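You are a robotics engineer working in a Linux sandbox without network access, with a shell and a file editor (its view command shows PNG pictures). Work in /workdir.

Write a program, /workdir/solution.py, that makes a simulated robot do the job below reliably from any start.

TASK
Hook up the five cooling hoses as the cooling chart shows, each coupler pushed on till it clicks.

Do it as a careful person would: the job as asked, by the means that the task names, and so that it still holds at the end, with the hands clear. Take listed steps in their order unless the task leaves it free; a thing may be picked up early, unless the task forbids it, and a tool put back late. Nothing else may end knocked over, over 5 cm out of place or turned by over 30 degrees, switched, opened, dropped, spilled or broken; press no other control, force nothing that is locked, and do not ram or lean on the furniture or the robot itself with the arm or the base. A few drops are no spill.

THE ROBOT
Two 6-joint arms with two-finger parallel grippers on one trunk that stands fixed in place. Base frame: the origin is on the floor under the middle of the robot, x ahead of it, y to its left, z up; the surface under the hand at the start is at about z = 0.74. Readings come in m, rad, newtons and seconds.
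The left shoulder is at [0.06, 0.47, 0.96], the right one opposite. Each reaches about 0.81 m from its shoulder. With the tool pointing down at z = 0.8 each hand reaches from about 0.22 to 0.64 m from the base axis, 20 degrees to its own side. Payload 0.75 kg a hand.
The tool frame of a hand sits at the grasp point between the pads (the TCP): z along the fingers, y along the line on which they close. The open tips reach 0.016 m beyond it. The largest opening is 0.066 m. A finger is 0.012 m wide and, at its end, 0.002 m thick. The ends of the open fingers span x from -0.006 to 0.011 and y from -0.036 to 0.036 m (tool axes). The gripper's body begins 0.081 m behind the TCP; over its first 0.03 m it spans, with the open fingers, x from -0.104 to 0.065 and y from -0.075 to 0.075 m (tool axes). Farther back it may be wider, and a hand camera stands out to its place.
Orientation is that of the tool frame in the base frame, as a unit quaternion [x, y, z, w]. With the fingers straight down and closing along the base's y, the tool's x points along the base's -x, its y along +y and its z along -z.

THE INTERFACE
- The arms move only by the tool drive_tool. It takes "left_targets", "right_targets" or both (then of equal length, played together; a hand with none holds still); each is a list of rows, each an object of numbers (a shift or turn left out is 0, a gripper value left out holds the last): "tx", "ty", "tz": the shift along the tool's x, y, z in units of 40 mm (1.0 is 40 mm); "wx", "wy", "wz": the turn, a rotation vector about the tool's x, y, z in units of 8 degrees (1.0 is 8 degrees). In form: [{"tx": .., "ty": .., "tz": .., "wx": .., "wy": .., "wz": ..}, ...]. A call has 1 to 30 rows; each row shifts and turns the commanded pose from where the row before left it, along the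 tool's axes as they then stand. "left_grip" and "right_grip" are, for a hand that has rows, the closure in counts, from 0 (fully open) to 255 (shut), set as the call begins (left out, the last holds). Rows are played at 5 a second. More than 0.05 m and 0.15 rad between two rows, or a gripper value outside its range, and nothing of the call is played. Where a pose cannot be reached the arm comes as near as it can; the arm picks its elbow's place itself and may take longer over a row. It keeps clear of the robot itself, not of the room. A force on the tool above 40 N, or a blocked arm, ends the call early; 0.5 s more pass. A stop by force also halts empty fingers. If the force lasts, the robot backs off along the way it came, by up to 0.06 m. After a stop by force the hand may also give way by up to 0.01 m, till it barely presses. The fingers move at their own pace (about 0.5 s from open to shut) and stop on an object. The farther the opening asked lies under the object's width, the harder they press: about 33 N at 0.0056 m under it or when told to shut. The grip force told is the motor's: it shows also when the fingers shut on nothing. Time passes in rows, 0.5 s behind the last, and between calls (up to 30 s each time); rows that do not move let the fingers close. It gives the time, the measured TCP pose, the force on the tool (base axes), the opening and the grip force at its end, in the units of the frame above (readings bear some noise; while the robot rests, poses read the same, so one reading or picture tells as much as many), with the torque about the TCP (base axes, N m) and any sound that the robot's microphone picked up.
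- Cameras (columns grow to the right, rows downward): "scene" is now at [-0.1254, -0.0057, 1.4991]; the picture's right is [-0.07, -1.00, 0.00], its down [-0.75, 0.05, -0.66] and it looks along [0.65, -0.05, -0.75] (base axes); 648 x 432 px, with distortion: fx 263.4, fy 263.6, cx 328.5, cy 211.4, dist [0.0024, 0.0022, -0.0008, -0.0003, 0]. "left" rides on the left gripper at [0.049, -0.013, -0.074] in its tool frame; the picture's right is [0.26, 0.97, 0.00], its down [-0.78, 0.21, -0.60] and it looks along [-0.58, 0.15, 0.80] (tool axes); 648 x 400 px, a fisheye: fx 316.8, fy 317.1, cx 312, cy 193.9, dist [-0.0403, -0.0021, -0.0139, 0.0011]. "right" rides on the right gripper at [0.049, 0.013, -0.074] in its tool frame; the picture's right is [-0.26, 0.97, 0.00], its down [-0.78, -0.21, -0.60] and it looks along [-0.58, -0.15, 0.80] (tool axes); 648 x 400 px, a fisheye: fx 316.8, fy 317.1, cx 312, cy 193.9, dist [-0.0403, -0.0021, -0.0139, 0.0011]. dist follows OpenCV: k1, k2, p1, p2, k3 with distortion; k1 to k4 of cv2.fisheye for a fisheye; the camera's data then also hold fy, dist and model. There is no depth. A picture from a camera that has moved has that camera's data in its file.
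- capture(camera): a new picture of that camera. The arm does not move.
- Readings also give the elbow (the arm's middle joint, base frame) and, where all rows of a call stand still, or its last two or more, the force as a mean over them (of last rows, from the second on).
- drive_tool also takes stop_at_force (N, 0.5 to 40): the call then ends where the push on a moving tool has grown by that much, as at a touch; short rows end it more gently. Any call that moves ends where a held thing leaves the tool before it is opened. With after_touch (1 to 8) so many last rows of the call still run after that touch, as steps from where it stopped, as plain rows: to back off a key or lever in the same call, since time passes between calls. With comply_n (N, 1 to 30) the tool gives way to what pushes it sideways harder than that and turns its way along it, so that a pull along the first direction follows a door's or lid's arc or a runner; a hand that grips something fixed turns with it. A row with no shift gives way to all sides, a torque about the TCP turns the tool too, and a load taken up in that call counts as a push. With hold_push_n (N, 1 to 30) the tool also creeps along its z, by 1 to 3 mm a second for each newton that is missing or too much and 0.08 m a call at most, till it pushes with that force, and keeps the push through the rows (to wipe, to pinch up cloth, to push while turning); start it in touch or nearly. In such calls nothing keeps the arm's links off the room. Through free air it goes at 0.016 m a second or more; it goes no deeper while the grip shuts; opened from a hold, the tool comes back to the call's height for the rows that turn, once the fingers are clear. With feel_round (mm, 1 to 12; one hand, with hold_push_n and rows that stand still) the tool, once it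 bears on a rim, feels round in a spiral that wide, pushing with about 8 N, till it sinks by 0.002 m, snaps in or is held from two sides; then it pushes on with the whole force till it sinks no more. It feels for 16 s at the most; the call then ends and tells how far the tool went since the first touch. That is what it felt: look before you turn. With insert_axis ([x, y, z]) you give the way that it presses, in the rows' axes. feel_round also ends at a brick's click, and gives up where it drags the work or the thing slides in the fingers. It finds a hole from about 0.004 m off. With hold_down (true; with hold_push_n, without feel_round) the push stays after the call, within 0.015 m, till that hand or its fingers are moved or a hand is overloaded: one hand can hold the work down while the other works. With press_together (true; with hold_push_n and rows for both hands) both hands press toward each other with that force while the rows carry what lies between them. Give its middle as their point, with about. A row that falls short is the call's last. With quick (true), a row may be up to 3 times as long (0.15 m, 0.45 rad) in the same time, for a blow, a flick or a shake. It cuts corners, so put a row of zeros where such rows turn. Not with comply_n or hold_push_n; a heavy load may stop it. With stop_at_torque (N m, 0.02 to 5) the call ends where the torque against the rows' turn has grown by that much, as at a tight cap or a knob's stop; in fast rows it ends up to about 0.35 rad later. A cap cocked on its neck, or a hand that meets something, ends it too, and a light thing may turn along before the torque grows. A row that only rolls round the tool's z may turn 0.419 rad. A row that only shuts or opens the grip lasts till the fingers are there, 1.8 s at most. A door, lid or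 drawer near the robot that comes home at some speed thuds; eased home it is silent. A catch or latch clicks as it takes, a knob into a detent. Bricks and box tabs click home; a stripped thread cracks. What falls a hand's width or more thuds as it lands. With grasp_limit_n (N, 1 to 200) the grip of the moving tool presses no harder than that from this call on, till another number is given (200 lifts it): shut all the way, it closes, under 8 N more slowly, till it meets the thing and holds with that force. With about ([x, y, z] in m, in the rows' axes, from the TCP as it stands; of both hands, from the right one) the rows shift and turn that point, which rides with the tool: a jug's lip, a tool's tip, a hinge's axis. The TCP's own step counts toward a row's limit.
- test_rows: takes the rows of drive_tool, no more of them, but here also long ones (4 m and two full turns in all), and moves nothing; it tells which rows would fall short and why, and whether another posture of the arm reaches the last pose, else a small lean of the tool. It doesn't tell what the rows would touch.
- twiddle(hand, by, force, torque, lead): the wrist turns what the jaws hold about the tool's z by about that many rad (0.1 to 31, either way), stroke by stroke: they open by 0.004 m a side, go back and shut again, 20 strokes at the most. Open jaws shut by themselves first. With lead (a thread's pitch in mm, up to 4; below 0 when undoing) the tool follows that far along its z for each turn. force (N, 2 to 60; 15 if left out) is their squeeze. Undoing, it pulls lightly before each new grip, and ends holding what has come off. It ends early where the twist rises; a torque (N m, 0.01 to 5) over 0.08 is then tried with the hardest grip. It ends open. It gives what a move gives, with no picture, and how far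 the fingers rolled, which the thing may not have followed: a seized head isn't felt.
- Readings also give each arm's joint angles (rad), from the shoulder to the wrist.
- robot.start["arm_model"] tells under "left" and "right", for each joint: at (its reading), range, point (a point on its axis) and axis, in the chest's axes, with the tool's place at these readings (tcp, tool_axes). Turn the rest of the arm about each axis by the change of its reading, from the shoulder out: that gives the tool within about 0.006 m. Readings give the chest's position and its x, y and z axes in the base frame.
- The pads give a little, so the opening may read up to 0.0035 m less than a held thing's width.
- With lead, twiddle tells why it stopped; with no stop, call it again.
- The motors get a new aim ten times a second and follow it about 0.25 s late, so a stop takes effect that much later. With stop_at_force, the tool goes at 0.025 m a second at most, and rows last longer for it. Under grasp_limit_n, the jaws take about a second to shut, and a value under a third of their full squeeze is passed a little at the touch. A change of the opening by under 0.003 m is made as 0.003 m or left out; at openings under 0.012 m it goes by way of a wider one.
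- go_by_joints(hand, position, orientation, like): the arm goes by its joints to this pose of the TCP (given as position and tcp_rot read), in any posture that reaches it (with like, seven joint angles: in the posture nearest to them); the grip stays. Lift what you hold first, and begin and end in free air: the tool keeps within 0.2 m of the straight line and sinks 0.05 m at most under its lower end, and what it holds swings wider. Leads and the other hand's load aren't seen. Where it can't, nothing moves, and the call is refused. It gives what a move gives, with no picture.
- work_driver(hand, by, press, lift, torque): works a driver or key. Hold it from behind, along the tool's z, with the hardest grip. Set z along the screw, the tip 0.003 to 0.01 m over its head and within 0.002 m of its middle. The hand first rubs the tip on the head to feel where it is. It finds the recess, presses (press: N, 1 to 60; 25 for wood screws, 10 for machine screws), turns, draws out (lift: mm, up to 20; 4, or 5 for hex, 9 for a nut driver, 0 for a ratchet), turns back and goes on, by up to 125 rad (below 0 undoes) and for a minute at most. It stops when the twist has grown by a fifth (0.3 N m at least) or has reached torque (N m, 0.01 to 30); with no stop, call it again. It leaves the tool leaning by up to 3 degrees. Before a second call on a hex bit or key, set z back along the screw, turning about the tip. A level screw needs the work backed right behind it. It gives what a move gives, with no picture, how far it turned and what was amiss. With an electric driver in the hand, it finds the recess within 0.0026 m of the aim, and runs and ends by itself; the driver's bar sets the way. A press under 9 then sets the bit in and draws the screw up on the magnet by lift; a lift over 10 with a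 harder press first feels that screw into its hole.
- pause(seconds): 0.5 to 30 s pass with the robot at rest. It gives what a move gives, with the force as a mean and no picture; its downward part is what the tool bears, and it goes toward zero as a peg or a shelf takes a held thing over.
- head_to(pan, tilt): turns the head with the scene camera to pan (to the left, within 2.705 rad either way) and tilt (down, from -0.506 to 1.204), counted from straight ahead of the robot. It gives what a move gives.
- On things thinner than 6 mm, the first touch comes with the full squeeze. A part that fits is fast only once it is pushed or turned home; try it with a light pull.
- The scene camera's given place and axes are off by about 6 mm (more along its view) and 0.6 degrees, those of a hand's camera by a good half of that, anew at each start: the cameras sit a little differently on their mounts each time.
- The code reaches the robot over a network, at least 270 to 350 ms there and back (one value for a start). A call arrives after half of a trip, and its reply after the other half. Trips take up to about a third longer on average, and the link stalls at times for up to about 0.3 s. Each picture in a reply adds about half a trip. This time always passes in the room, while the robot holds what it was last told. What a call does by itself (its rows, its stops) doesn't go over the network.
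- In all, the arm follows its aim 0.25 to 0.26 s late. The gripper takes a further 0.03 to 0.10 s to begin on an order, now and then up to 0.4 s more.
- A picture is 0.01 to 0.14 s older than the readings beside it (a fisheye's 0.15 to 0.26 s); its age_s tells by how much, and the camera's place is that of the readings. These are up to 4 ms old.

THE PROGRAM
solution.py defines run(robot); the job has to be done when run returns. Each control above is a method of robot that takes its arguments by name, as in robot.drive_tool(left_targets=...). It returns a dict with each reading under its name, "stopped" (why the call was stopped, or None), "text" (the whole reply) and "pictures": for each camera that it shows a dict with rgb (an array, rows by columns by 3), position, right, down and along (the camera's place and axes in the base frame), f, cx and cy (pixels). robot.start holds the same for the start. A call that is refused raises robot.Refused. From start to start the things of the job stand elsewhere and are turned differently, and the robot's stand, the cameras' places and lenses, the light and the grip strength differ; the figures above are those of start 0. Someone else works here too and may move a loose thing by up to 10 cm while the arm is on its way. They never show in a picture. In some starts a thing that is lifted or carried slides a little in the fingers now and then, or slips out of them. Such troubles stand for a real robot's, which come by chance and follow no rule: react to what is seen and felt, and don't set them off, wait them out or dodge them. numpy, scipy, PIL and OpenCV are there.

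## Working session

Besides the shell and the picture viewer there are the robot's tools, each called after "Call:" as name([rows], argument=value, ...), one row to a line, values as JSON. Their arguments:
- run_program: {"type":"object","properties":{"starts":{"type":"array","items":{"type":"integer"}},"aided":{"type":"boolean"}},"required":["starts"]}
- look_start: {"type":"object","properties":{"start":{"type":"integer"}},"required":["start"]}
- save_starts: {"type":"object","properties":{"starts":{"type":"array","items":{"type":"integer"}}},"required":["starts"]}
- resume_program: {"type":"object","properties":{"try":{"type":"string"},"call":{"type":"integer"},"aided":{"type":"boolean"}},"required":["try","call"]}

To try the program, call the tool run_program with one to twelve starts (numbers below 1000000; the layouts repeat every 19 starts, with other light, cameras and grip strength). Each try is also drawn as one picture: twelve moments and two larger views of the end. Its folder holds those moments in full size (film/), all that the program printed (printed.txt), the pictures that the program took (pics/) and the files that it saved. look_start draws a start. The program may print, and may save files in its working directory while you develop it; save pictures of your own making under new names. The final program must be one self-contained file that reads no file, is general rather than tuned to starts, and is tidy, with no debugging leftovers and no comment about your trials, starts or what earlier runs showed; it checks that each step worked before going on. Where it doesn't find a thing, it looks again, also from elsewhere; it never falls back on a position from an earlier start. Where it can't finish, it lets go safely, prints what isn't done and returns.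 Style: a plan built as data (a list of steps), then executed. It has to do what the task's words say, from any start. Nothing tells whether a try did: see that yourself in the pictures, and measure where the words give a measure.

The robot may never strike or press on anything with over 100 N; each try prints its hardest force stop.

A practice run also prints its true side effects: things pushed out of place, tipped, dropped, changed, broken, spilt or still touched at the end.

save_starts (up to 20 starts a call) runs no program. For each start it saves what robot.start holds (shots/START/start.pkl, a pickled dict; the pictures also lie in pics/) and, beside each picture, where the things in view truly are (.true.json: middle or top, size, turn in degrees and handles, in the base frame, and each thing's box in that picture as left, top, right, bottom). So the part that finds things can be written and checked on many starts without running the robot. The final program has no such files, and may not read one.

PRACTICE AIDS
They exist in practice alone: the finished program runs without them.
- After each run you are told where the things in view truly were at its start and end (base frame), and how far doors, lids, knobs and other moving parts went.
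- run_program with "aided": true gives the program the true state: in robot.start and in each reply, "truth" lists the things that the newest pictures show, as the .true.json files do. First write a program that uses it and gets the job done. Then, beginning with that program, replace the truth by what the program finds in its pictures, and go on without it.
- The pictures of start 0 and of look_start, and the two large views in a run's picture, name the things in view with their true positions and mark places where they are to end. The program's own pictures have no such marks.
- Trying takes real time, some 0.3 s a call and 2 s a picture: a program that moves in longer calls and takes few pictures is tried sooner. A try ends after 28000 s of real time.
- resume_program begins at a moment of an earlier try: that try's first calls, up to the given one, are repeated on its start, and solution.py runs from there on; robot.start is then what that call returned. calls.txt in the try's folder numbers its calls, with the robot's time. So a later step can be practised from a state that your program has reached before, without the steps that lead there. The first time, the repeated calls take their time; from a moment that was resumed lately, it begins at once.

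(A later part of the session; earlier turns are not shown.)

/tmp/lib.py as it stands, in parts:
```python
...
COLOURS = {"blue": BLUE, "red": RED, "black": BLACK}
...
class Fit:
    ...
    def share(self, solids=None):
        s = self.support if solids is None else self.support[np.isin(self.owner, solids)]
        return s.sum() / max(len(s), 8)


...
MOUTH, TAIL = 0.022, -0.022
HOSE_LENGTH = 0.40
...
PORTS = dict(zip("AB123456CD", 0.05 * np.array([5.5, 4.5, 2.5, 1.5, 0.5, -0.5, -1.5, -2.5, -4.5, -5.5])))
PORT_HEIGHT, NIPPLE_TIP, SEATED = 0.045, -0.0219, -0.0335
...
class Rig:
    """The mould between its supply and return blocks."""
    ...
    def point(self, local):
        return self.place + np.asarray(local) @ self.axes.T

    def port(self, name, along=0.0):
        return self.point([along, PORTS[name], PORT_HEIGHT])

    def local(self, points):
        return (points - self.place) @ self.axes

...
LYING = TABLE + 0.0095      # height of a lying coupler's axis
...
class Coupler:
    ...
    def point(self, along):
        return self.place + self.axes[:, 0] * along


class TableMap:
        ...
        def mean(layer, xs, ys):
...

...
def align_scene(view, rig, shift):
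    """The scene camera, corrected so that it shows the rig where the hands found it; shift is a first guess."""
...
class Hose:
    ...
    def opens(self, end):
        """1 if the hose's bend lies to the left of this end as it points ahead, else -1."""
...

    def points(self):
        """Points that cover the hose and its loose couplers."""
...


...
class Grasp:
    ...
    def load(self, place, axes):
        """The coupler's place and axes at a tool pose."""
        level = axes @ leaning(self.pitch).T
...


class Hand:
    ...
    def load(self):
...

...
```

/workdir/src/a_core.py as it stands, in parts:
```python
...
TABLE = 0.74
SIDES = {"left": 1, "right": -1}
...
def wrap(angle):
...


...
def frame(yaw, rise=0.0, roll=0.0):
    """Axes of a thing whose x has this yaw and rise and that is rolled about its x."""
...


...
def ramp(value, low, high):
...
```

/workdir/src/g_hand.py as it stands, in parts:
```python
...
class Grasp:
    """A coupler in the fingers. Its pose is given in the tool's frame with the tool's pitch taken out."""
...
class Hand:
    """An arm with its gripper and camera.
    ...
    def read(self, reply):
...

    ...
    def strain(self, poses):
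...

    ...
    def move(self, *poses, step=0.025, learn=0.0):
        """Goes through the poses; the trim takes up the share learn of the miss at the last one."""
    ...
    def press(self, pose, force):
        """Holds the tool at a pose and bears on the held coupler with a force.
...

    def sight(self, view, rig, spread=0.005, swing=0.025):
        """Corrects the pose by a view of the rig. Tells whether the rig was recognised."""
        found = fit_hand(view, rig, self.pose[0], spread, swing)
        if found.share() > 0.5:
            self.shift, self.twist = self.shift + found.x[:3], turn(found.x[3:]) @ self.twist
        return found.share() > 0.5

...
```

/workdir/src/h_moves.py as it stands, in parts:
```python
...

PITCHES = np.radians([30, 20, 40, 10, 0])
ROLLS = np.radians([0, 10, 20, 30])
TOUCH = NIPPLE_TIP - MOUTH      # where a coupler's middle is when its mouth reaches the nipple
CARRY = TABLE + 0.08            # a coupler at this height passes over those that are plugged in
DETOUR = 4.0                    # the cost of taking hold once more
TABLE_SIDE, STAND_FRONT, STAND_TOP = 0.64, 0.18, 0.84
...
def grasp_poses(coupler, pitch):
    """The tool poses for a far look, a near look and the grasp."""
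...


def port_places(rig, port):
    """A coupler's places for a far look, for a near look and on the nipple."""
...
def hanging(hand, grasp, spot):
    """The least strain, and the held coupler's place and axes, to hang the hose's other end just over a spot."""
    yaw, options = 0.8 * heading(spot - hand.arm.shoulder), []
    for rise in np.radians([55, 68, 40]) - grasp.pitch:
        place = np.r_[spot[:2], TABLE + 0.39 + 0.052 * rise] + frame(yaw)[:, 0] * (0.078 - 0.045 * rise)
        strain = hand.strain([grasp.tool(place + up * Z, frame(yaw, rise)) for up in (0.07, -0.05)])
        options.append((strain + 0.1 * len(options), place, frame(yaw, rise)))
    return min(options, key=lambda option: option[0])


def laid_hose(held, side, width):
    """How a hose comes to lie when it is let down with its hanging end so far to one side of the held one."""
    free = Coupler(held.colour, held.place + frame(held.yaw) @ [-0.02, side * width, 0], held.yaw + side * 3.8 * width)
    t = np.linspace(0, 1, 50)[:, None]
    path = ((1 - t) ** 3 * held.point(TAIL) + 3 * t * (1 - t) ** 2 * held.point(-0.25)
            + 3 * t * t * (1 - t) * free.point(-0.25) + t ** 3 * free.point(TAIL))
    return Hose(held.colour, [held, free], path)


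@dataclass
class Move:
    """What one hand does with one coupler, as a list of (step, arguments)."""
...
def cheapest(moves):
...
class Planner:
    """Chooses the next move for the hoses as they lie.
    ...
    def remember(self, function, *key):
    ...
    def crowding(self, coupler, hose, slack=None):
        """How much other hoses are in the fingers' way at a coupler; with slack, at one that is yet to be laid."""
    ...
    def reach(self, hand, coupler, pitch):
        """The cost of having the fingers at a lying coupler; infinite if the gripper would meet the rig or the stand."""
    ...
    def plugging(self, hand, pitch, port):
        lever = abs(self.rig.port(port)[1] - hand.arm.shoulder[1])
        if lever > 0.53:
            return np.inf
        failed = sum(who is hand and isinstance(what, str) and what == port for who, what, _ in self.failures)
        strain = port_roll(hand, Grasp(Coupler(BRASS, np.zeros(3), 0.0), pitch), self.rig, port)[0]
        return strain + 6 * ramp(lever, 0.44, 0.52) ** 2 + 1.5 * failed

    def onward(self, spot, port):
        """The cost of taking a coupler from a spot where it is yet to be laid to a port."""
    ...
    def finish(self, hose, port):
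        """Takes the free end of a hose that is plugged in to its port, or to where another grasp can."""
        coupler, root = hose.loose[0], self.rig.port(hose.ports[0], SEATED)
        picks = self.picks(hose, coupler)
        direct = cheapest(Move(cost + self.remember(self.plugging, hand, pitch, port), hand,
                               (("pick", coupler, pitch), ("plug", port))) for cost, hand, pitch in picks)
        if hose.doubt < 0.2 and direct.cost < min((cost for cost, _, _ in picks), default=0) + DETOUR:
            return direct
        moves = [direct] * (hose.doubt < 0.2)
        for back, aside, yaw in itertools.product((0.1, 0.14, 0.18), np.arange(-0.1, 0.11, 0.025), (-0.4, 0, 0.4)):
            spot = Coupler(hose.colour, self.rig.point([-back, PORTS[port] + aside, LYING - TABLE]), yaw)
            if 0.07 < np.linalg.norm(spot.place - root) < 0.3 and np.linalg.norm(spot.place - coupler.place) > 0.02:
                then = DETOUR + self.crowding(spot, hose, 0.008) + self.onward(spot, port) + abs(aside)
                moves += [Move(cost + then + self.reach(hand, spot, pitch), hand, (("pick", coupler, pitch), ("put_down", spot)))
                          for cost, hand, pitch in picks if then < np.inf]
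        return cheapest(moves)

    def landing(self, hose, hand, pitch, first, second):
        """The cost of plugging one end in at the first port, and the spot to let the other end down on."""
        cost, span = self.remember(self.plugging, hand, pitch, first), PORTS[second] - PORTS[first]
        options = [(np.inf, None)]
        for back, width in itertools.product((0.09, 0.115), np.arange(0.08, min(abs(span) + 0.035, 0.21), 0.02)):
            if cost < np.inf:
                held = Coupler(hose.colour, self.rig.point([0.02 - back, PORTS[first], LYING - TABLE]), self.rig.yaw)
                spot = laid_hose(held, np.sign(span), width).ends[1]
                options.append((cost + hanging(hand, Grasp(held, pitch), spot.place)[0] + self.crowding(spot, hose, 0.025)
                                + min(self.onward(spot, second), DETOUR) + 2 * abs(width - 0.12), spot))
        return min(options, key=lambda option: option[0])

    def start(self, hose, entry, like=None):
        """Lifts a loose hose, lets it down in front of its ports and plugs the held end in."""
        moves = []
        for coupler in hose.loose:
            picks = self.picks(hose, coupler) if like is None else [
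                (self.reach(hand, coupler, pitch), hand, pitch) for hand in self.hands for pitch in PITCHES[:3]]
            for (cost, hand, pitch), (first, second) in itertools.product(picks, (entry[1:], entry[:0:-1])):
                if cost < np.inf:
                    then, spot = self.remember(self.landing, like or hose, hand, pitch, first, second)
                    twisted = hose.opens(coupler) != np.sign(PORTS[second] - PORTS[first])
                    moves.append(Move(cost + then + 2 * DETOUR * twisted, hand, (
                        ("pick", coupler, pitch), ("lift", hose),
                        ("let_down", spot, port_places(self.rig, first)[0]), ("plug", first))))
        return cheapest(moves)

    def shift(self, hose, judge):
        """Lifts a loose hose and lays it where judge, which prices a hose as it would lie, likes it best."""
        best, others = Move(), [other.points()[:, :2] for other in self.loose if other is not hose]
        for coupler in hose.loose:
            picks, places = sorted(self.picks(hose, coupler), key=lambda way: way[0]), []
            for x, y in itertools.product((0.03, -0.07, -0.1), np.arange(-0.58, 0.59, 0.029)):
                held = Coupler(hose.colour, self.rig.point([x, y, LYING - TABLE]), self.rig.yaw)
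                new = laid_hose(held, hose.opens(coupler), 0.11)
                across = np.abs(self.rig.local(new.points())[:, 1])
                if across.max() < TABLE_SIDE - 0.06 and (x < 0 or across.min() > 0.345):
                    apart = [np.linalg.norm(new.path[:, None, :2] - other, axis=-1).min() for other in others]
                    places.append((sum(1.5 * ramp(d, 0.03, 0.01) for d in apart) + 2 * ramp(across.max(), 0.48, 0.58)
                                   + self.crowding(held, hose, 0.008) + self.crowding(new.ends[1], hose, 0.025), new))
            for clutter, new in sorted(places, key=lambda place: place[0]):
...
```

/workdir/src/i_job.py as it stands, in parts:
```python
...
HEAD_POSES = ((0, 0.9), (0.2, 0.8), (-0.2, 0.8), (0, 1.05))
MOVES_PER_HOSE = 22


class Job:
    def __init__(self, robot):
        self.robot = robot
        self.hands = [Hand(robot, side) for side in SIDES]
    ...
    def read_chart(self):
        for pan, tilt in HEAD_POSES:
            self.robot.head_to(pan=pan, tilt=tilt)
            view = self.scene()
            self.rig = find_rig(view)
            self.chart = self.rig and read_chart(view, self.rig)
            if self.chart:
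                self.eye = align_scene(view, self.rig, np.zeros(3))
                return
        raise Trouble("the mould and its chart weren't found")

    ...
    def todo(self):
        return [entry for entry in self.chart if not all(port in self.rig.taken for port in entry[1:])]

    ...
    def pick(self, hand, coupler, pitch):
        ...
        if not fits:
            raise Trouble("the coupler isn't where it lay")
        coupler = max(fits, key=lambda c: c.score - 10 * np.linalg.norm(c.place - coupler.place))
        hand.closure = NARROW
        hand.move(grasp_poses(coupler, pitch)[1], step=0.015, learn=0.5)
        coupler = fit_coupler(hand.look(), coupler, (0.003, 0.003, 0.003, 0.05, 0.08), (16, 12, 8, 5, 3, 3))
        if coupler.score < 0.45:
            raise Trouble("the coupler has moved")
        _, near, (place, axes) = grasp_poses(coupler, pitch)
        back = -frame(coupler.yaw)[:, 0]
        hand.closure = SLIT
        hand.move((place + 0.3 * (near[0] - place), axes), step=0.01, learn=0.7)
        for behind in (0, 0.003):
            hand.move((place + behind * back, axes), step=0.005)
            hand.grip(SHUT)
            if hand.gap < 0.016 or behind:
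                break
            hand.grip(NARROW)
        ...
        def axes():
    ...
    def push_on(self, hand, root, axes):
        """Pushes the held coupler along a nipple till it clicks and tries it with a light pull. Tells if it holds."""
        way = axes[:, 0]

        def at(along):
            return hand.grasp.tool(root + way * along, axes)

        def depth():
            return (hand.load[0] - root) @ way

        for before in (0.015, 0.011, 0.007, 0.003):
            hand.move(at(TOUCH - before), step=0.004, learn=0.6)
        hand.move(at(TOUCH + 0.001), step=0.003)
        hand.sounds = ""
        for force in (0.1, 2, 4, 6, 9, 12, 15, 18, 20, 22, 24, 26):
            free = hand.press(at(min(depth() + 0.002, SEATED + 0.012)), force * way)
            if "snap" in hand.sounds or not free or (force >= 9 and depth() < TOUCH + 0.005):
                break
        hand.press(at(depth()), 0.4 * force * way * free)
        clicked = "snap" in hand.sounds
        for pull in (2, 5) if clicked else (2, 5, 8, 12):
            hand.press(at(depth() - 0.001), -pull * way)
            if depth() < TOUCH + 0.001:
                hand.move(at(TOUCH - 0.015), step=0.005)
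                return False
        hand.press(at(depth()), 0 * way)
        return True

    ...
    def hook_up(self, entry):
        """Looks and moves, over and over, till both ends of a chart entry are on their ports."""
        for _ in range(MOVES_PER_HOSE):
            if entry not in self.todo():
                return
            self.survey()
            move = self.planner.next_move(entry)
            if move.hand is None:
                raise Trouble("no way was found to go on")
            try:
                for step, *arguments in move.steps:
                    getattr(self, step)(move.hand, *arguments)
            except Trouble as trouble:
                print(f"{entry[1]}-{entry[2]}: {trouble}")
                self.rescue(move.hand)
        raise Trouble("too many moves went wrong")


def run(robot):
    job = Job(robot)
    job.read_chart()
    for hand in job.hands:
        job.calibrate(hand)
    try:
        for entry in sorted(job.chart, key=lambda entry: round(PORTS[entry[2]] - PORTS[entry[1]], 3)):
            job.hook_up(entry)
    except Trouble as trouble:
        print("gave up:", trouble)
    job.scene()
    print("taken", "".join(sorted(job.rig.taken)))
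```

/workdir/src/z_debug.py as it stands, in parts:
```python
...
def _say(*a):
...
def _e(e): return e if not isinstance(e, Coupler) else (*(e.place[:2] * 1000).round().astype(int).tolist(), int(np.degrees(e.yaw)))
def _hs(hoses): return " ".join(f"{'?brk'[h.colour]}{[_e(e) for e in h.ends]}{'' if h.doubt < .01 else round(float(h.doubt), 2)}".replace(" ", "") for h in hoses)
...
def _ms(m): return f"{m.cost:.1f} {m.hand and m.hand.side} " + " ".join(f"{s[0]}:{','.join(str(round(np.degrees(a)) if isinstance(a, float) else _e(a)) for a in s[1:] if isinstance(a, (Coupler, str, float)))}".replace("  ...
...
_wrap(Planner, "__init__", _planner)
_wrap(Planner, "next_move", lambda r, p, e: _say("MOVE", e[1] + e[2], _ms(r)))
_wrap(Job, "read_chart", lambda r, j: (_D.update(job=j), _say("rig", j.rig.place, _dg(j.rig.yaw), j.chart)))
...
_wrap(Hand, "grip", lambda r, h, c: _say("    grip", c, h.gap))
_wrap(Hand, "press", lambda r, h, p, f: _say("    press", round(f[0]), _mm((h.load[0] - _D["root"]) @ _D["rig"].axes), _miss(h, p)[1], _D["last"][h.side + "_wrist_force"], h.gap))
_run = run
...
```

```bash
cd /workdir && cat t_plan.py | head -70; cat dev.py; python3 - <<'E'
import pickle
L=pickle.load(open('/workdir/lay19.pkl','rb'))
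print(type(L), len(L)); 
k=list(L)[0] if isinstance(L,dict) else 0
print(L[k] if not isinstance(L[k],dict) else {a:type(b) for a,b in L[k].items()})
E
ls shots | head -50; ls shots/1
```

```text
exec(open('dev.py').read())
import time,sys
z=open('src/z_debug.py').read();exec(z[z.index('def _e(e)'):z.index('def _planner')]);exec(z[z.index('def _ms('):z.index('def _hide')])
class R:
    def __init__(s,st): s.start=st
chart=[(1,'A','3'),(1,'B','1'),(3,'2','5'),(2,'4','D'),(2,'6','C')]
order=sorted(chart,key=lambda e:round(PORTS[e[2]]-PORTS[e[1]],3))
for s in eval(sys.argv[1]):
    S=pickle.load(open(f'shots/{s}/start.pkl','rb'));hands=[Hand(R(S),side) for side in SIDES]
    r=pickle.load(open(f'runs/004_start{s}/log.pkl','rb'))[1]
    v=View(r['pictures']['scene']);rig=find_rig(v);v.camera=align_scene(v,rig,[0,0,0]);rig.hide_in(v)
    t=time.time();P=TableMap(v,(.14,rig.place[1]-.64),rig.place[:2]+[.1,.64]);H=find_hoses(P,v.camera,rig,chart)
    print('==',s,rig.place[:2].round(3),_hs(H),round(time.time()-t,1))
    n=0
    for e in order:
        while not all(p in rig.taken for p in e[1:]) and n<30:
            n+=1;t=time.time();p=Planner(rig,hands,P,H,[x for x in chart if not all(q in rig.taken for q in x[1:])],[])
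            if n==1: print('under',[(H.index(h),H.index(o),round(float(u),2)) for h,d in p.under.items() for o,u in d.items() if u])
            else:
                for h,d in p.under.items():
                    for o in d:
                        if hasattr(h,'n') or hasattr(o,'n'): d[o]=float(d[o]>0 and getattr(h,'n',0)<getattr(o,'n',0))
            m=p.next_move(e);print(' ',e[1]+e[2],_ms(m),round(time.time()-t,1))
            if m.hand is None: n=99;break
            c=m.steps[0][1];h=[h for h in H if any(x is c for x in h.ends)][0];last=m.steps[-1];H.remove(h)
            other=m.steps[2][1] if len(m.steps)==4 else [x for x in h.ends if x is not c][0]
            ends=[last[1],other]
            if last[0]=='plug': rig.taken[last[1]]=h.colour
            A,B=[Coupler(1,rig.port(x,SEATED),0.) if isinstance(x,str) else x for x in ends];u=np.linspace(0,1,50)[:,None]
            k=.25-.25*max(0,np.linalg.norm(A.place-B.place)-.11)
            path=(1-u)**3*A.point(TAIL)+3*u*(1-u)**2*A.point(-k)+3*u*u*(1-u)*B.point(-k)+u**3*B.point(TAIL);path[:,2]=TABLE+.005+(path[:,2]-TABLE-.005)*np.abs(2*u[:,0]-1)
            new=Hose(h.colour,ends,path);new.n=n;H.append(new)
import glob,pickle
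src=''.join(open(f).read() for f in sorted(glob.glob('/workdir/src/[a-y]_*.py')) if 'hand0' not in f)
open('/tmp/lib.py','w').write(src)
exec(compile(src,'/tmp/lib.py','exec'))
from mont import mont
from zoom import zoom
np.set_printoptions(suppress=True,linewidth=170,precision=4)
def rpose(r,s): return np.array(r[s+'_position']),Rotation.from_quat(r[s+'_tcp_rot']).as_matrix()
def draw(view,camera,ol,sc=3,roi=None,im=None):
    im=np.asarray(view.camera.picture['rgb'])[...,::-1].copy()
    px,n=normals(camera,ol[0],ol[1])
    off,st,cl=view.edges(px,n,ol[2],2.5)
    if roi is None: roi=(0,0,im.shape[1],im.shape[0])
    if np.isscalar(roi):
        c=np.median(px,0).astype(int);x0=int(np.clip(c[0]-roi,0,im.shape[1]-2*roi));y0=int(np.clip(c[1]-roi,0,im.shape[0]-2*roi));roi=(x0,y0,x0+2*roi,y0+2*roi)
    im=zoom(im,*roi,sc,0,1.3)
    for p,o,s,c in zip(px,off,st,cl):
        q=((p-roi[:2]+.5)*sc-.5)
        cv2.circle(im,tuple(np.round(q*8).astype(int).tolist()),10,(255,255,0) if not c else (0,255,0) if s>.5 and abs(o)<1.2 else (255,0,255),-1,cv2.LINE_AA,3)
    return im
def drawplan(P,hoses,sc=1.5):
    m=np.clip(P.maps[...,[1,0,2]]+P.maps[...,[0]]*[0,0,1]+P.maps[...,[3]]*.6+~P.clear[...,None]*.15,0,1)
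    im=cv2.resize((m[::-1,::-1]*255).astype(np.uint8),None,fx=sc,fy=sc);H,W=P.clear.shape
    f=lambda p:np.round((np.array([W,H])-.5-((np.asarray(p)[...,:2]-P.low)/CELL)[...,::-1])*sc-.5).astype(np.int32)
    for h in hoses:
        cv2.polylines(im,[f(h.path)],False,(0,255,0),1)
        for e in h.ends:
            if isinstance(e,Coupler): cv2.arrowedLine(im,tuple(f(e.point(TAIL)).tolist()),tuple(f(e.point(.03)).tolist()),(255,0,255),1)
    return im
<class 'dict'> 19
([{'name': 'blue hose', 'centre': [0.302, 0.373, 0.746], 'corners': [[0.23, 0.384, 0.744], [0.256, 0.318, 0.744], [0.41, 0.357, 0.75], [0.371, 0.458, 0.75]], 'top_z': 0.75, 'box': [179, 243, 222, 297]}, {'name': 'blue hose coupler', 'centre': [0.389, 0.465, 0.75], 'size': [0.022, 0.019, 0.044], 'yaw': -69.0, 'tilt': 90, 'foot_top_z': [0.74, 0.759], 'box': [176, 243, 183, 256]}, {'name': 'blue hose coupler', 'centre': [0.428, 0.364, 0.75], 'size': [0.022, 0.019, 0.044], 'yaw': -69.0, 'tilt': 90, 'foot_top_z': [0.74, 0.759], 'box': [209, 233, 216, 245]}, {'name': 'blue hose', 'centre': [0.334, 0.041, 0.746], 'corners': [[0.263, 0.047, 0.744], [0.302, -0.021, 0.744], [0.452, 0.035, 0.75], [0.378, 0.142, 0.75]], 'top_z': 0.75, 'box': [275, 228, 327, 279]}, {'name': 'blue hose coupler', 'centre': [0.395, 0.153, 0.75], 'size': [0.022, 0.019, 0.044], 'yaw': -58.0, 'tilt': 90, 'foot_top_z': [0.74, 0.759], 'box': [268, 237, 278, 249]}, {'name': 'blue hose coupler', 'centre': [0.47, 0.043, 0.75], 'size': [0.022, 0.019, 0.044], 'yaw': -66.0, 'tilt': 90, 'foot_top_z': [0.74, 0.759], 'box': [300, 219, 309, 229]}, {'name': 'black hose', 'centre': [0.383, -0.28, 0.746], 'corners': [[0.315, -0.273, 0.744], [0.347, -0.343, 0.744], [0.492, -0.278, 0.75], [0.436, -0.185, 0.75]], 'top_z': 0.75, 'box': [368, 215, 420, 259]},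 {'name': 'black hose coupler', 'centre': [0.453, -0.175, 0.75], 'size': [0.022, 0.019, 0.044], 'yaw': -59.0, 'tilt': 90, 'foot_top_z': [0.74, 0.759], 'box': [360, 220, 370, 229]}, {'name': 'black hose coupler', 'centre': [0.509, -0.268, 0.75], 'size': [0.022, 0.019, 0.044], 'yaw': -59.0, 'tilt': 90, 'foot_top_z': [0.74, 0.759], 'box': [381, 206, 392, 216]}, {'name': 'red hose', 'centre': [0.313, 0.184, 0.746], 'corners': [[0.242, 0.173, 0.744], [0.296, 0.117, 0.744], [0.421, 0.2, 0.75], [0.354, 0.285, 0.75]], 'top_z': 0.75, 'box': [231, 238, 283, 288]}, {'name': 'red hose coupler', 'centre': [0.37, 0.297, 0.75], 'size': [0.022, 0.019, 0.044], 'yaw': -53.0, 'tilt': 90, 'foot_top_z': [0.74, 0.759], 'box': [224, 246, 234, 256]}, {'name': 'red hose coupler', 'centre': [0.437, 0.212, 0.75], 'size': [0.022, 0.019, 0.044], 'yaw': -54.0, 'tilt': 90, 'foot_top_z': [0.74, 0.759], 'box': [251, 229, 262, 240]}, {'name': 'red hose', 'centre': [0.296, -0.068, 0.751], 'corners': [[0.231, -0.067, 0.744], [0.256, -0.127, 0.75], [0.374, -0.046, 0.749], [0.359, -0.003, 0.753]], 'top_z': 0.76, 'box': [319, 245, 361, 288]}, {'name': 'red hose coupler', 'centre': [0.367, 0.015, 0.751], 'size': [0.022, 0.019, 0.044], 'yaw': 158.0, 'tilt': 85, 'foot_top_z': [0.737, 0.766], 'box': [306, 243, 320, 252]}, {'name': 'red hose coupler', 'centre': [0.393, -0.049, 0.75], 'size': [0.022, 0.019, 0.044], 'yaw': 83.0, 'tilt': 92, 'foot_top_z': [0.739, 0.76], 'box': [328, 234, 335, 247]}], array([0.55853031, 0.09586655, 0.74      ]))
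0
1
10
11
12
13
14
15
16
17
18
2
3
4
5
6
7
8
9
pics
start.pkl
```

```bash
cd /workdir && python3 - <<'E'
import pickle,numpy as np
L=pickle.load(open('/workdir/lay19.pkl','rb'))
for k,(T,rig) in L.items():
    H=[]
    for i in range(0,len(T),3):
        h,a,b=T[i:i+3]
        ys=[a['centre'][1],b['centre'][1]]+[c[1] for c in h['corners']]
        H.append((np.mean(ys),f"{h['name'].split()[0][-1]}[{(min(ys)-rig[1])*100:.0f},{(max(ys)-rig[1])*100:.0f}]{'^' if h['centre'][2]>.7475 else ' '}"))
    print(f"{k:2d} rig {rig[0]:.2f} {rig[1]:+.2f} ",' '.join(f"{s:14s}" for _,s in sorted(H,reverse=True)).replace('e[','B[').replace('d[','R[').replace('k[','K['))
E
```

```text
 0 rig 0.56 +0.10  B[22,37]       R[2,20]        B[-12,6]       R[-22,-8]^     K[-44,-27]    
 1 rig 0.50 -0.01  B[28,41]       R[9,22]^       B[-1,11]^      R[-25,-11]     K[-41,-30]    
 2 rig 0.57 -0.04  B[26,42]       R[-1,10]       B[-5,7]^       R[-23,-8]      K[-40,-28]    
 3 rig 0.51 -0.00  B[29,46]       R[12,26]       B[-5,6]        R[-10,5]^      K[-42,-31]    
 4 rig 0.51 +0.01  B[22,38]       R[2,18]        B[-15,-4]^     R[-22,-10]     K[-41,-29]    
 5 rig 0.56 -0.05  B[26,44]       R[9,20]        B[-15,-1]      R[-20,-8]^     K[-36,-22]    
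 6 rig 0.56 -0.05  B[20,30]^      R[15,27]       B[-9,5]^       R[-11,0]       K[-40,-26]    
 7 rig 0.55 -0.10  B[34,50]       R[4,21]        R[-10,0]^      B[-14,-3]      K[-27,-15]    
 8 rig 0.56 +0.06  B[28,39]       R[12,23]       B[-6,5]        R[-27,-12]^    K[-28,-17]    
 9 rig 0.51 -0.06  B[34,47]       R[12,23]       B[-14,-4]^     R[-21,-10]     K[-40,-26]    
10 rig 0.56 +0.06  B[13,25]       R[-1,11]^      B[-7,4]        R[-24,-13]     K[-45,-33]    
11 rig 0.56 +0.05  B[26,39]       R[9,21]        B[-5,6]        R[-21,-7]      K[-42,-28]    
12 rig 0.54 -0.06  B[28,45]       R[2,13]        R[-11,3]       B[-14,2]^      K[-36,-25]    
13 rig 0.56 +0.10  B[25,40]       R[1,13]^       B[-5,6]        R[-31,-14]     K[-39,-25]^   
14 rig 0.56 +0.05  B[28,44]       R[11,22]       B[-5,6]        R[-23,-12]     K[-40,-28]    
15 rig 0.55 -0.11  B[30,41]       R[8,19]        B[-7,6]        K[-24,-14]     R[-26,-13]^   
16 rig 0.55 +0.09  B[16,26]^      R[10,21]^      B[5,23]^       R[-12,1]       K[-25,-14]    
17 rig 0.54 -0.10  B[30,43]       R[10,21]       B[-12,4]       R[-14,-4]^     K[-38,-27]    
18 rig 0.50 -0.00  B[26,42]       R[2,18]        R[-11,1]^      B[-14,-3]      K[-39,-27]    
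```

```bash
cd /workdir && cp -r src src_v2 && python3 - <<'E'
import re
p='src/h_moves.py';s=open(p).read()
s=s.replace("PITCHES = np.radians([30, 20, 40, 10, 0])","PITCHES = np.radians([20, 25, 15, 30, 10, 40, 0])    # at the first, the fingers bear flat on the hexagon")
s=s.replace("frame(yaw)[:, 0] * (0.078 - 0.045 * rise)","frame(yaw)[:, 0] * (0.098 - 0.045 * rise)")
a=s.index("def laid_hose");b=s.index("@dataclass\nclass Move")
s=s[:a]+'''def laid_hose(put, side, width):
    """How a hose comes to lie when one end is put down so and the other is let down so far to one side."""
    held = Coupler(put.colour, put.place, put.yaw + side * 0.25)
    free = Coupler(put.colour, put.place + frame(put.yaw) @ [-0.04, side * width, 0], put.yaw + side * 3 * width)
    t = np.linspace(0, 1, 50)[:, None]
    path = ((1 - t) ** 3 * held.point(TAIL) + 3 * t * (1 - t) ** 2 * held.point(-0.25)
            + 3 * t * t * (1 - t) * free.point(-0.25) + t ** 3 * free.point(TAIL))
    return Hose(put.colour, [held, free], path)


def apart(hose, other):
    return np.linalg.norm(hose.points()[:, None, :2] - other.points()[:, :2], axis=-1).min()


def side_of(entry):
    return np.sign(round(PORTS[entry[1]] + PORTS[entry[2]], 3))


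'''+s[b:]
s=s.replace('''        if lever > 0.53:
            return np.inf
''','''        off_flat = abs(np.degrees(pitch - PITCHES[0]))
        if lever > 0.53 or off_flat > 11:
            return np.inf
''')
s=s.replace("return strain + 6 * ramp(lever, 0.44, 0.52) ** 2 + 1.5 * failed","return strain + 6 * ramp(lever, 0.44, 0.52) ** 2 + 0.025 * off_flat ** 2 + 1.5 * failed")
s=s.replace("moves = [direct] * (hose.doubt < 0.2)","moves = [direct] if hose.doubt < 0.2 else []")
a=s.index("    def landing(")
s=s[:a]+'''    def landing(self, hose, hand, pitch, first, second):
        """The cost of plugging one end in at the first port, and the spot to let the other end down on."""
        cost, span = self.remember(self.plugging, hand, pitch, first), PORTS[second] - PORTS[first]
        options = [(np.inf, None)]
        for back, width in itertools.product((0.07, 0.095), np.arange(0.08, min(abs(span) + 0.035, 0.21), 0.02)):
            if cost < np.inf:
                put = Coupler(hose.colour, self.rig.point([-back, PORTS[first], LYING - TABLE]), self.rig.yaw)
                spot = laid_hose(put, np.sign(span), width).ends[1]
                options.append((cost + hanging(hand, Grasp(put, pitch), spot.place)[0] + self.crowding(spot, hose, 0.02)
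                                + min(self.onward(spot, second), DETOUR) + 2 * abs(width - 0.12), spot))
        return min(options, key=lambda option: option[0])

    def start(self, hose, entry, like=None):
        """Lifts a loose hose, lets it down in front of its ports and plugs the held end in."""
        moves = []
        for coupler in hose.loose:
            picks = self.picks(hose, coupler) if like is None else [
                (self.reach(hand, coupler, pitch), hand, pitch) for hand in self.hands for pitch in PITCHES[:3]]
            for (cost, hand, pitch), (first, second) in itertools.product(picks, (entry[1:], entry[:0:-1])):
                if cost < np.inf:
                    then, spot = self.remember(self.landing, like or hose, hand, pitch, first, second)
                    twisted = hose.opens(coupler) != np.sign(PORTS[second] - PORTS[first])
                    moves.append(Move(cost + then + 2 * DETOUR * twisted, hand, (
                        ("pick", coupler, pitch), ("lift", hose),
                        ("let_down", spot, port_places(self.rig, first)[0]), ("plug", first))))
        return cheapest(moves)

    def shift(self, hose, judge):
        """Lifts a loose hose and lays it where judge, which prices a hose as it would lie, likes it best."""
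        best, others = Move(), [other for other in self.loose if other is not hose]
        for coupler in hose.loose:
            picks, places = self.picks(hose, coupler), []
            for x, y in itertools.product((0.03, -0.02, -0.06, -0.09), np.arange(-0.575, 0.58, 0.025)):
                put = Coupler(hose.colour, self.rig.point([x, y, LYING - TABLE]), self.rig.yaw)
                new = laid_hose(put, hose.opens(coupler), 0.105)
                across = np.abs(self.rig.local(new.points())[:, 1])
                if across.max() < TABLE_SIDE - 0.06 and (x < -0.05 or min(abs(y), across[-1]) > 0.36):
                    places.append((sum(1.5 * ramp(apart(new, other), 0.03, 0.005) for other in others)
                                   + 2 * ramp(across.max(), 0.5, 0.58) + 10 * max(x + 0.06, 0)
                                   + self.crowding(put, hose, 0.008) + self.crowding(new.ends[1], hose, 0.02), put, new))
            for clutter, put, new in sorted(places, key=lambda place: place[0]):
                cost, hand, pitch = min([(cost + clutter + self.reach(hand, put, pitch), hand, pitch)
                                         for cost, hand, pitch in picks if cost + clutter < best.cost],
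                                        key=lambda way: way[0], default=(np.inf, None, None))
                if cost < best.cost:
                    cost += hanging(hand, Grasp(put, pitch), new.ends[1].place)[0]
                if cost < best.cost:
                    best = cheapest([best, Move(cost + judge(new), hand, (
                        ("pick", coupler, pitch), ("lift", hose),
                        ("let_down", new.ends[1], np.r_[put.place[:2], CARRY]), ("put_down", put)))])
        return best

    def clearance(self, hose, entry):
        """How far a hose stays out of the U that a chart entry's hose will form."""
        x, y, _ = self.rig.local(hose.points()).T
        half = (PORTS[entry[1]] - PORTS[entry[2]]) / 2
        bend = SEATED + TAIL - (HOSE_LENGTH - np.pi * half) / 2
        return np.hypot(np.maximum(bend - x, 0), y - PORTS[entry[2]] - half).min() - half

    def aside(self, hose, entry, pending):
        """Lays a hose where it hinders neither this entry nor, if it can, any before its own, nor the pending hoses."""
        turns = [other[0] for other in self.todo]
        own = next((other for other in self.todo if other[0] == hose.colour and other != entry), entry)
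        sooner = [other for other in self.loose if other is not hose and
                  (other in pending or other.colour != hose.colour and other.colour in turns[:self.todo.index(own)])]
        hands = [hand for hand in self.hands if SIDES[hand.side] != -side_of(own)]

        def judge(new):
            if self.clearance(new, entry) < 0.04:
                return np.inf
            return (DETOUR * max(ramp(self.clearance(new, other), 0.05, 0.02)
                                 for other in [entry] + self.todo[:self.todo.index(own)])
                    + 1.5 * DETOUR * sum(ramp(apart(new, other), 0.035, 0.01) for other in sooner)
                    + min(DETOUR, *[self.reach(hand, end, PITCHES[0]) for hand in hands for end in new.ends]))

        return self.shift(hose, judge)

    def next_move(self, entry, shifts):
        """The best move toward hooking up an entry; the more shifts have been made for it, the less another is liked."""
        colour, a, b = entry
        for hose in self.hoses:
            if hose.ports in ([a], [b]):
                return self.finish(hose, b if hose.ports == [a] else a) if hose.loose else Move()
        inside = [hose for hose in self.loose if self.clearance(hose, entry) < 0.012]
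        starts = {hose: self.start(hose, entry) for hose in self.loose if hose.colour == colour and hose.loose}
        if not starts:
            return Move()
        hose = min(starts, key=lambda h: min(starts[h].cost, 2 * DETOUR) - 1.5 * DETOUR * (h in inside))
        blocking = [other for other in inside if other is not hose]
        pending = blocking + [hose]
        above = [other for other in self.loose if other not in blocking
                 and any(self.under[h].get(other, 0) > 0.65 for h in blocking or [hose])]
        moves = [self.aside(other, entry, pending) for other in blocking + above]
        if not blocking and not above and starts[hose].cost > DETOUR:
            moves.append(self.shift(hose, lambda new: DETOUR + self.start(new, entry, hose).cost))
        shift, direct = cheapest(moves), starts[hose]
        return shift if shift.cost + 2 * max(shifts - 3, 0) < direct.cost + 3 * DETOUR * len(blocking) else direct
'''
open(p,'w').write(s)

p='src/i_job.py';s=open(p).read()
s=s.replace('''        return [entry for entry in self.chart if not all(port in self.rig.taken for port in entry[1:])]''','''        return [entry for entry in self.chart if not all(port in self.rig.taken for port in entry[1:])]''')
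s=s.replace('''                self.eye = align_scene(view, self.rig, np.zeros(3))
''','''                self.eye = align_scene(view, self.rig, np.zeros(3))
                self.chart.sort(key=lambda entry: (side_of(entry), PORTS[entry[2]] - PORTS[entry[1]]))
''')
s=s.replace('''        _, near, (place, axes) = grasp_poses(coupler, pitch)
''','''        slanted = pitch + np.clip(coupler.rise, -0.15, 0.15)
        if hand.strain(grasp_poses(coupler, slanted)[1:]) < 2:
            pitch = slanted
        _, near, (place, axes) = grasp_poses(coupler, pitch)
''')
a=s.index("        hand.sounds = \"\"\n");b=s.index("        clicked = ")
s=s[:a]+'''        hand.sounds, most = "", np.inf
        for force, aside, up in PUSHES:
            force = min(force, most)
            free = hand.press(at(min(depth() + 0.002, SEATED + 0.012)), self.rig.axes @ [force, aside, up])
            if "snap" in hand.sounds or (force >= 9 and depth() < TOUCH + 0.005) or (not free and most < np.inf):
                break
            most = most if free else force - 3
        hand.press(at(depth()), 0.4 * force * way * free)
'''+s[b:]
s=s.replace("MOVES_PER_HOSE = 22\n","""MOVES_PER_HOSE = 22
# Forces along a nipple, to its side and up (N): a rising push, then one that rocks a coupler which binds.
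PUSHES = ([(force, 0, 0) for force in (0.1, 2, 4, 6, 9, 12, 15, 18, 20, 22)]
          + [(force, aside * size, up * size) for force, size in ((20, 4), (23, 7))
             for aside, up in ((0, -1), (0, 1), (0, 0), (1, 0), (-1, 0), (0, 0))] + [(25, 0, 0)])
""")
s=s.replace("        for _ in range(MOVES_PER_HOSE):\n","        shifts = 0\n        for _ in range(MOVES_PER_HOSE):\n")
s=s.replace("self.planner.next_move(entry)","self.planner.next_move(entry, shifts)")
s=s.replace('''                    getattr(self, step)(move.hand, *arguments)
''','''                    getattr(self, step)(move.hand, *arguments)
                shifts += step == "put_down"
''')
s=s.replace("for entry in sorted(job.chart, key=lambda entry: round(PORTS[entry[2]] - PORTS[entry[1]], 3)):","for entry in job.chart:")
open(p,'w').write(s)

p='src/g_hand.py';s=open(p).read()
s=s.replace("if found.share() > 0.5:","if found.share() > least:").replace("return found.share() > 0.5","return found.share() > least").replace("spread=0.005, swing=0.025):","spread=0.005, swing=0.025, least=0.5):")
open(p,'w').write(s)
p='src/z_debug.py';s=open(p).read()
s=s.replace('lambda r, p, e: _say("MOVE"','lambda r, p, e, n: _say("MOVE"').replace('_say("    press", round(f[0]),','_say("    press", round(f[0]),').replace('_D["last"][h.side + "_wrist_force"], h.gap))','_D["last"][h.side + "_wrist_force"], h.gap, f[1:].round()))')
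open(p,'w').write(s)
E
cat > t_plan.py <<'E'
exec(open('dev.py').read())
import time,sys
z=open('src/z_debug.py').read();exec(z[z.index('def _e(e)'):z.index('def _planner')]);exec(z[z.index('def _ms('):z.index('def _hide')])
class R:
    def __init__(s,st): s.start=st
chart=[(1,'A','3'),(1,'B','1'),(3,'2','5'),(2,'4','D'),(2,'6','C')]
chart.sort(key=lambda entry: (side_of(entry), PORTS[entry[2]] - PORTS[entry[1]]))
LAY=pickle.load(open('lay19.pkl','rb'))
def bez(A,B,k):
    u=np.linspace(0,1,50)[:,None]
    return (1-u)**3*A.point(TAIL)+3*u*(1-u)**2*A.point(-k)+3*u*u*(1-u)*B.point(-k)+u**3*B.point(TAIL)
import h_dummy if False else None
E
sed -i '$d' t_plan.py; cat >> t_plan.py <<'E'
def lies_under(table,h,o): return float(apart(h,o)<.006 and h.n<o.n) if h.colour!=o.colour else .3*(apart(h,o)<.006)
rng=np.random.default_rng(int(sys.argv[2]) if len(sys.argv)>2 else 0)
for s in eval(sys.argv[1]):
    S=pickle.load(open(f'shots/{s}/start.pkl','rb'));hands=[Hand(R(S),side) for side in SIDES]
    T,rp=LAY[s];rig=Rig(rp,0.);H=[]
    for i in range(0,15,3):
        k=COLOURS[T[i]['name'].split()[0]]
        A,B=[Coupler(k,np.r_[c['centre'][:2],LYING],wrap(np.radians(c['yaw']+90))) for c in T[i+1:i+3]]
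        for c in (A,B):
            if (c.place-T[i]['centre'])@c.axes[:,0]<0: c.yaw=wrap(c.yaw+np.pi)
        h=Hose(k,[A,B],bez(A,B,.25));h.n=T[i]['centre'][2]-1;H.append(h)
    print('==',s,rig.place[:2].round(3),_hs(H))
    n=0;out=[]
    for e in chart:
        shifts=0
        while not all(p in rig.taken for p in e[1:]) and n<30:
            n+=1;t=time.time();p=Planner(rig,hands,None,H,[x for x in chart if not all(q in rig.taken for q in x[1:])],[])
            m=p.next_move(e,shifts)
            if m.hand is None: print('NO MOVE');n=99;break
            c=m.steps[0][1];h=[h for h in H if any(x is c for x in h.ends)][0];last=m.steps[-1];H.remove(h)
            if '-v' in sys.argv: print(' ',e[1]+e[2],_ms(m),round(time.time()-t,1))
            other=m.steps[2][1] if len(m.steps)==4 else [x for x in h.ends if x is not c][0]
            if len(m.steps)==4: other=Coupler(h.colour,other.place+[*rng.normal(0,.015,2),0],other.yaw+rng.normal(0,.15))
            ends=[last[1],other]
            if last[0]=='plug': rig.taken[last[1]]=h.colour;out.append(f"{last[1]}{m.hand.side[0]}{np.degrees(m.steps[0][2]):.0f}:{m.cost:.1f}")
            else:
                shifts+=1;out.append(f"[{'?brk'[h.colour]}{(c.place[1]-rp[1])*100:.0f}>{(last[1].place[1]-rp[1])*100:.0f}:{m.cost:.1f}]")
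                if len(m.steps)==4: ends[0]=Coupler(h.colour,last[1].place,h.opens(c)*.25+rng.normal(0,.1))
            A,B=[Coupler(1,rig.port(x,SEATED),0.) if isinstance(x,str) else x for x in ends];u=np.linspace(0,1,50)
            path=bez(A,B,.25-.25*max(0,np.linalg.norm(A.place-B.place)-.11));path[:,2]=TABLE+.005+(path[:,2]-TABLE-.005)*np.abs(2*u-1)
            new=Hose(h.colour,ends,path);new.n=n;H.append(new)
    print('  ',n,' '.join(out),flush=True)
E
./build.sh; (time python3 t_plan.py "range(0,10)" > /tmp/a.txt) 2>&1 | grep real & python3 t_plan.py "range(10,19)" > /tmp/b.txt; wait; cat /tmp/a.txt /tmp/b.txt | cut -c1-260 | awk '/^==/{printf "%s %s %s %s",$1,$2,$3,$4; next}{print}'
```

```text
1607 solution.py
real	0m40.758s
== 0 [0.559 0.096]   15 [k-27>-37:0.0] [r-14>-37:3.7] [b6>48:1.9] 4l20:1.1 Dr20:0.3 Cr20:0.9 6r20:0.2 [k-48>-17:18.6] [k-5>15:10.6] 5l20:0.4 2l20:0.0 3l20:0.5 Al20:0.3 Bl20:0.6 1l20:0.6
== 1 [ 0.497   12 [b4>53:2.6] 4r20:0.1 Dr20:0.1 [r13>3:4.3] Cr20:0.2 6r20:0.1 5r15:1.5 2l20:0.0 3l20:0.3 Al20:0.0 Bl20:0.4 1l20:0.0
== 2 [ 0.568   12 [b2>48:1.1] 4r20:0.1 Dr20:0.0 Cr20:6.2 6r20:0.1 5r15:3.3 [k1>7:4.4] 2l20:0.3 Al15:3.6 3l20:2.6 Bl20:0.2 1l20:0.1
== 3 [ 0.514   13 [r-10>-47:3.2] [b6>50:1.6] 4r20:0.2 Dr20:0.0 [r12>3:4.4] Cr20:0.2 6r20:0.1 5r15:1.9 2l20:0.1 Al20:0.3 3l20:0.2 Bl15:2.0 1l20:0.1
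== 4 [0.514 0.008]   11 [b-4>50:2.6] 4r20:0.3 Dr20:0.0 Cr30:3.4 6r20:0.0 5r15:1.7 2l20:0.3 3l20:0.1 Al20:0.1 Bl20:0.3 1l20:0.0
== 5 [ 0.557   14 [k-26>-35:0.4] [r-10>-37:2.4] 4r20:0.2 Dr20:0.1 [b-15>-55:12.8] Cr25:2.1 6r20:1.8 5r15:2.9 2l20:1.6 Al20:3.4 3l20:3.3 [b-43>5:17.0] Bl20:6.4 1l20:0.0
== 6 [ 0.564   14 [k-26>-35:0.3] [b5>48:2.1] Dr20:0.3 4r20:0.1 [b30>43:4.3] [r15>5:5.0] Cr20:0.5 6r20:0.0 5r15:3.2 2l20:0.4 Al20:5.0 3l20:3.5 Bl15:1.3 1l20:0.1
== 7 [ 0.548   13 [k-26>-47:0.2] [r-0>-45:4.2] 4r20:0.5 Dr20:0.5 [b-14>-47:12.9] Cr20:1.5 6r20:0.2 5r20:8.8 2r20:0.2 3r20:1.1 Al20:0.7 Bl20:0.9 1l20:0.4
== 8 [0.562 0.061]   18 [r-12>-37:0.0] [b5>55:2.4] [k-17>-37:8.4] [r12>-5:8.9] Dr20:4.5 [r-17>-3:4.3] 4l20:0.3 [k-37>-37:8.4] 6r20:8.2 Cr20:6.0 [k-37>-7:22.2] [k-7>15:12.8] 5l20:2.5 2l20:0.0 3l20:0.4 Al20:0.1 Bl15:1.0 1l20:0.0
== 9 [ 0.512   12 [b-14>-52:6.1] 4r20:0.4 Dr20:0.4 [r12>8:4.7] Cr20:0.6 6r20:0.0 5r15:2.6 2l20:0.2 3r20:3.7 Al20:6.0 Bl15:0.9 1l20:0.0
== 10 [0.562 0.059]   13 [b4>48:5.5] Dr20:4.0 [r-15>-5:4.4] 4l20:0.2 Cr25:2.2 6r20:0.1 [k-35>-7:19.8] 2l25:13.8 5r20:7.1 3l20:0.1 Al20:0.1 Bl20:0.6 1l20:0.5
== 11 [0.563 0.048]   15 [k-28>-35:0.1] [b6>50:1.5] Dr20:3.5 4r20:3.5 [r10>-7:9.6] Cr20:1.0 6r20:0.1 [k-35>-7:22.1] [k-7>15:14.6] 5l20:4.0 2l20:0.0 3l20:0.3 Al20:0.0 Bl20:0.2 1l20:0.0
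== 12 [ 0.542   14 [k-25>-35:0.7] [b-4>-37:12.5] 4r20:0.2 Dr20:0.2 Cr20:0.9 6r20:0.7 5r15:8.7 2r20:2.6 Al20:4.0 [b15>10:4.3] 3r20:0.2 [b-37>5:16.7] Bl20:6.3 1l20:0.0
== 13 [0.559 0.096]   17 [r10>50:4.8] [b-5>20:1.7] [k-33>-37:0.0] Dr20:3.1 4l20:0.8 [r40>-10:9.4] Cr20:1.2 6r20:0.2 [k-48>-17:18.7] [k-17>-17:19.4] [k-7>48:11.7] 5l20:0.6 2l20:0.0 3l20:1.7 Al20:0.2 Bl15:2.4 1l20:0.3
== 14 [0.556 0.046]   15 [k-28>-35:0.0] [b6>53:2.1] Dr20:3.1 4r20:3.1 [r12>-7:9.3] Cr20:0.3 6r20:0.0 [k-35>-7:21.2] [k-7>15:13.8] 5l20:4.1 2l20:0.0 Al20:0.9 3l20:0.5 Bl20:0.2 1l20:0.1
== 15 [ 0.554   16 [r-26>-47:0.7] [k-24>-47:8.6] [b6>13:12.7] [b13>35:2.1] Dr20:1.5 4r20:0.4 [k-47>3:1.5] Cr20:1.0 6r20:0.7 5r20:0.2 2r20:0.2 Al15:6.2 [b19>12:4.2] 3r20:0.1 Bl20:1.4 1l20:0.5
== 16 [0.554 0.091]   14 [k-14>-35:0.0] 4l20:1.1 Dr20:0.1 [b5>33:2.0] [r10>-10:7.4] Cr20:1.1 6r20:0.2 [k-35>-7:17.6] 2l20:7.0 5l20:5.2 3l20:0.3 Al20:0.3 Bl15:2.1 1l20:0.5
== 17 [ 0.543   15 [k-38>-47:0.4] [r-14>-47:2.5] 4r20:0.7 Dr20:0.4 Cr20:1.1 6r15:0.7 [b4>-17:10.1] 5r20:0.2 2r20:0.2 Al20:4.5 [b17>12:4.2] 3r20:0.0 [b-17>13:13.6] Bl20:0.9 1l20:0.3
== 18 [ 0.504   13 [k-27>-35:0.4] [r1>-37:2.5] [b-3>50:3.3] 4r20:0.1 Dr20:0.1 Cr30:3.4 6r20:0.0 5r20:1.6 2l20:0.0 3l15:3.4 Al20:0.0 Bl20:0.5 1l20:2.0
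```

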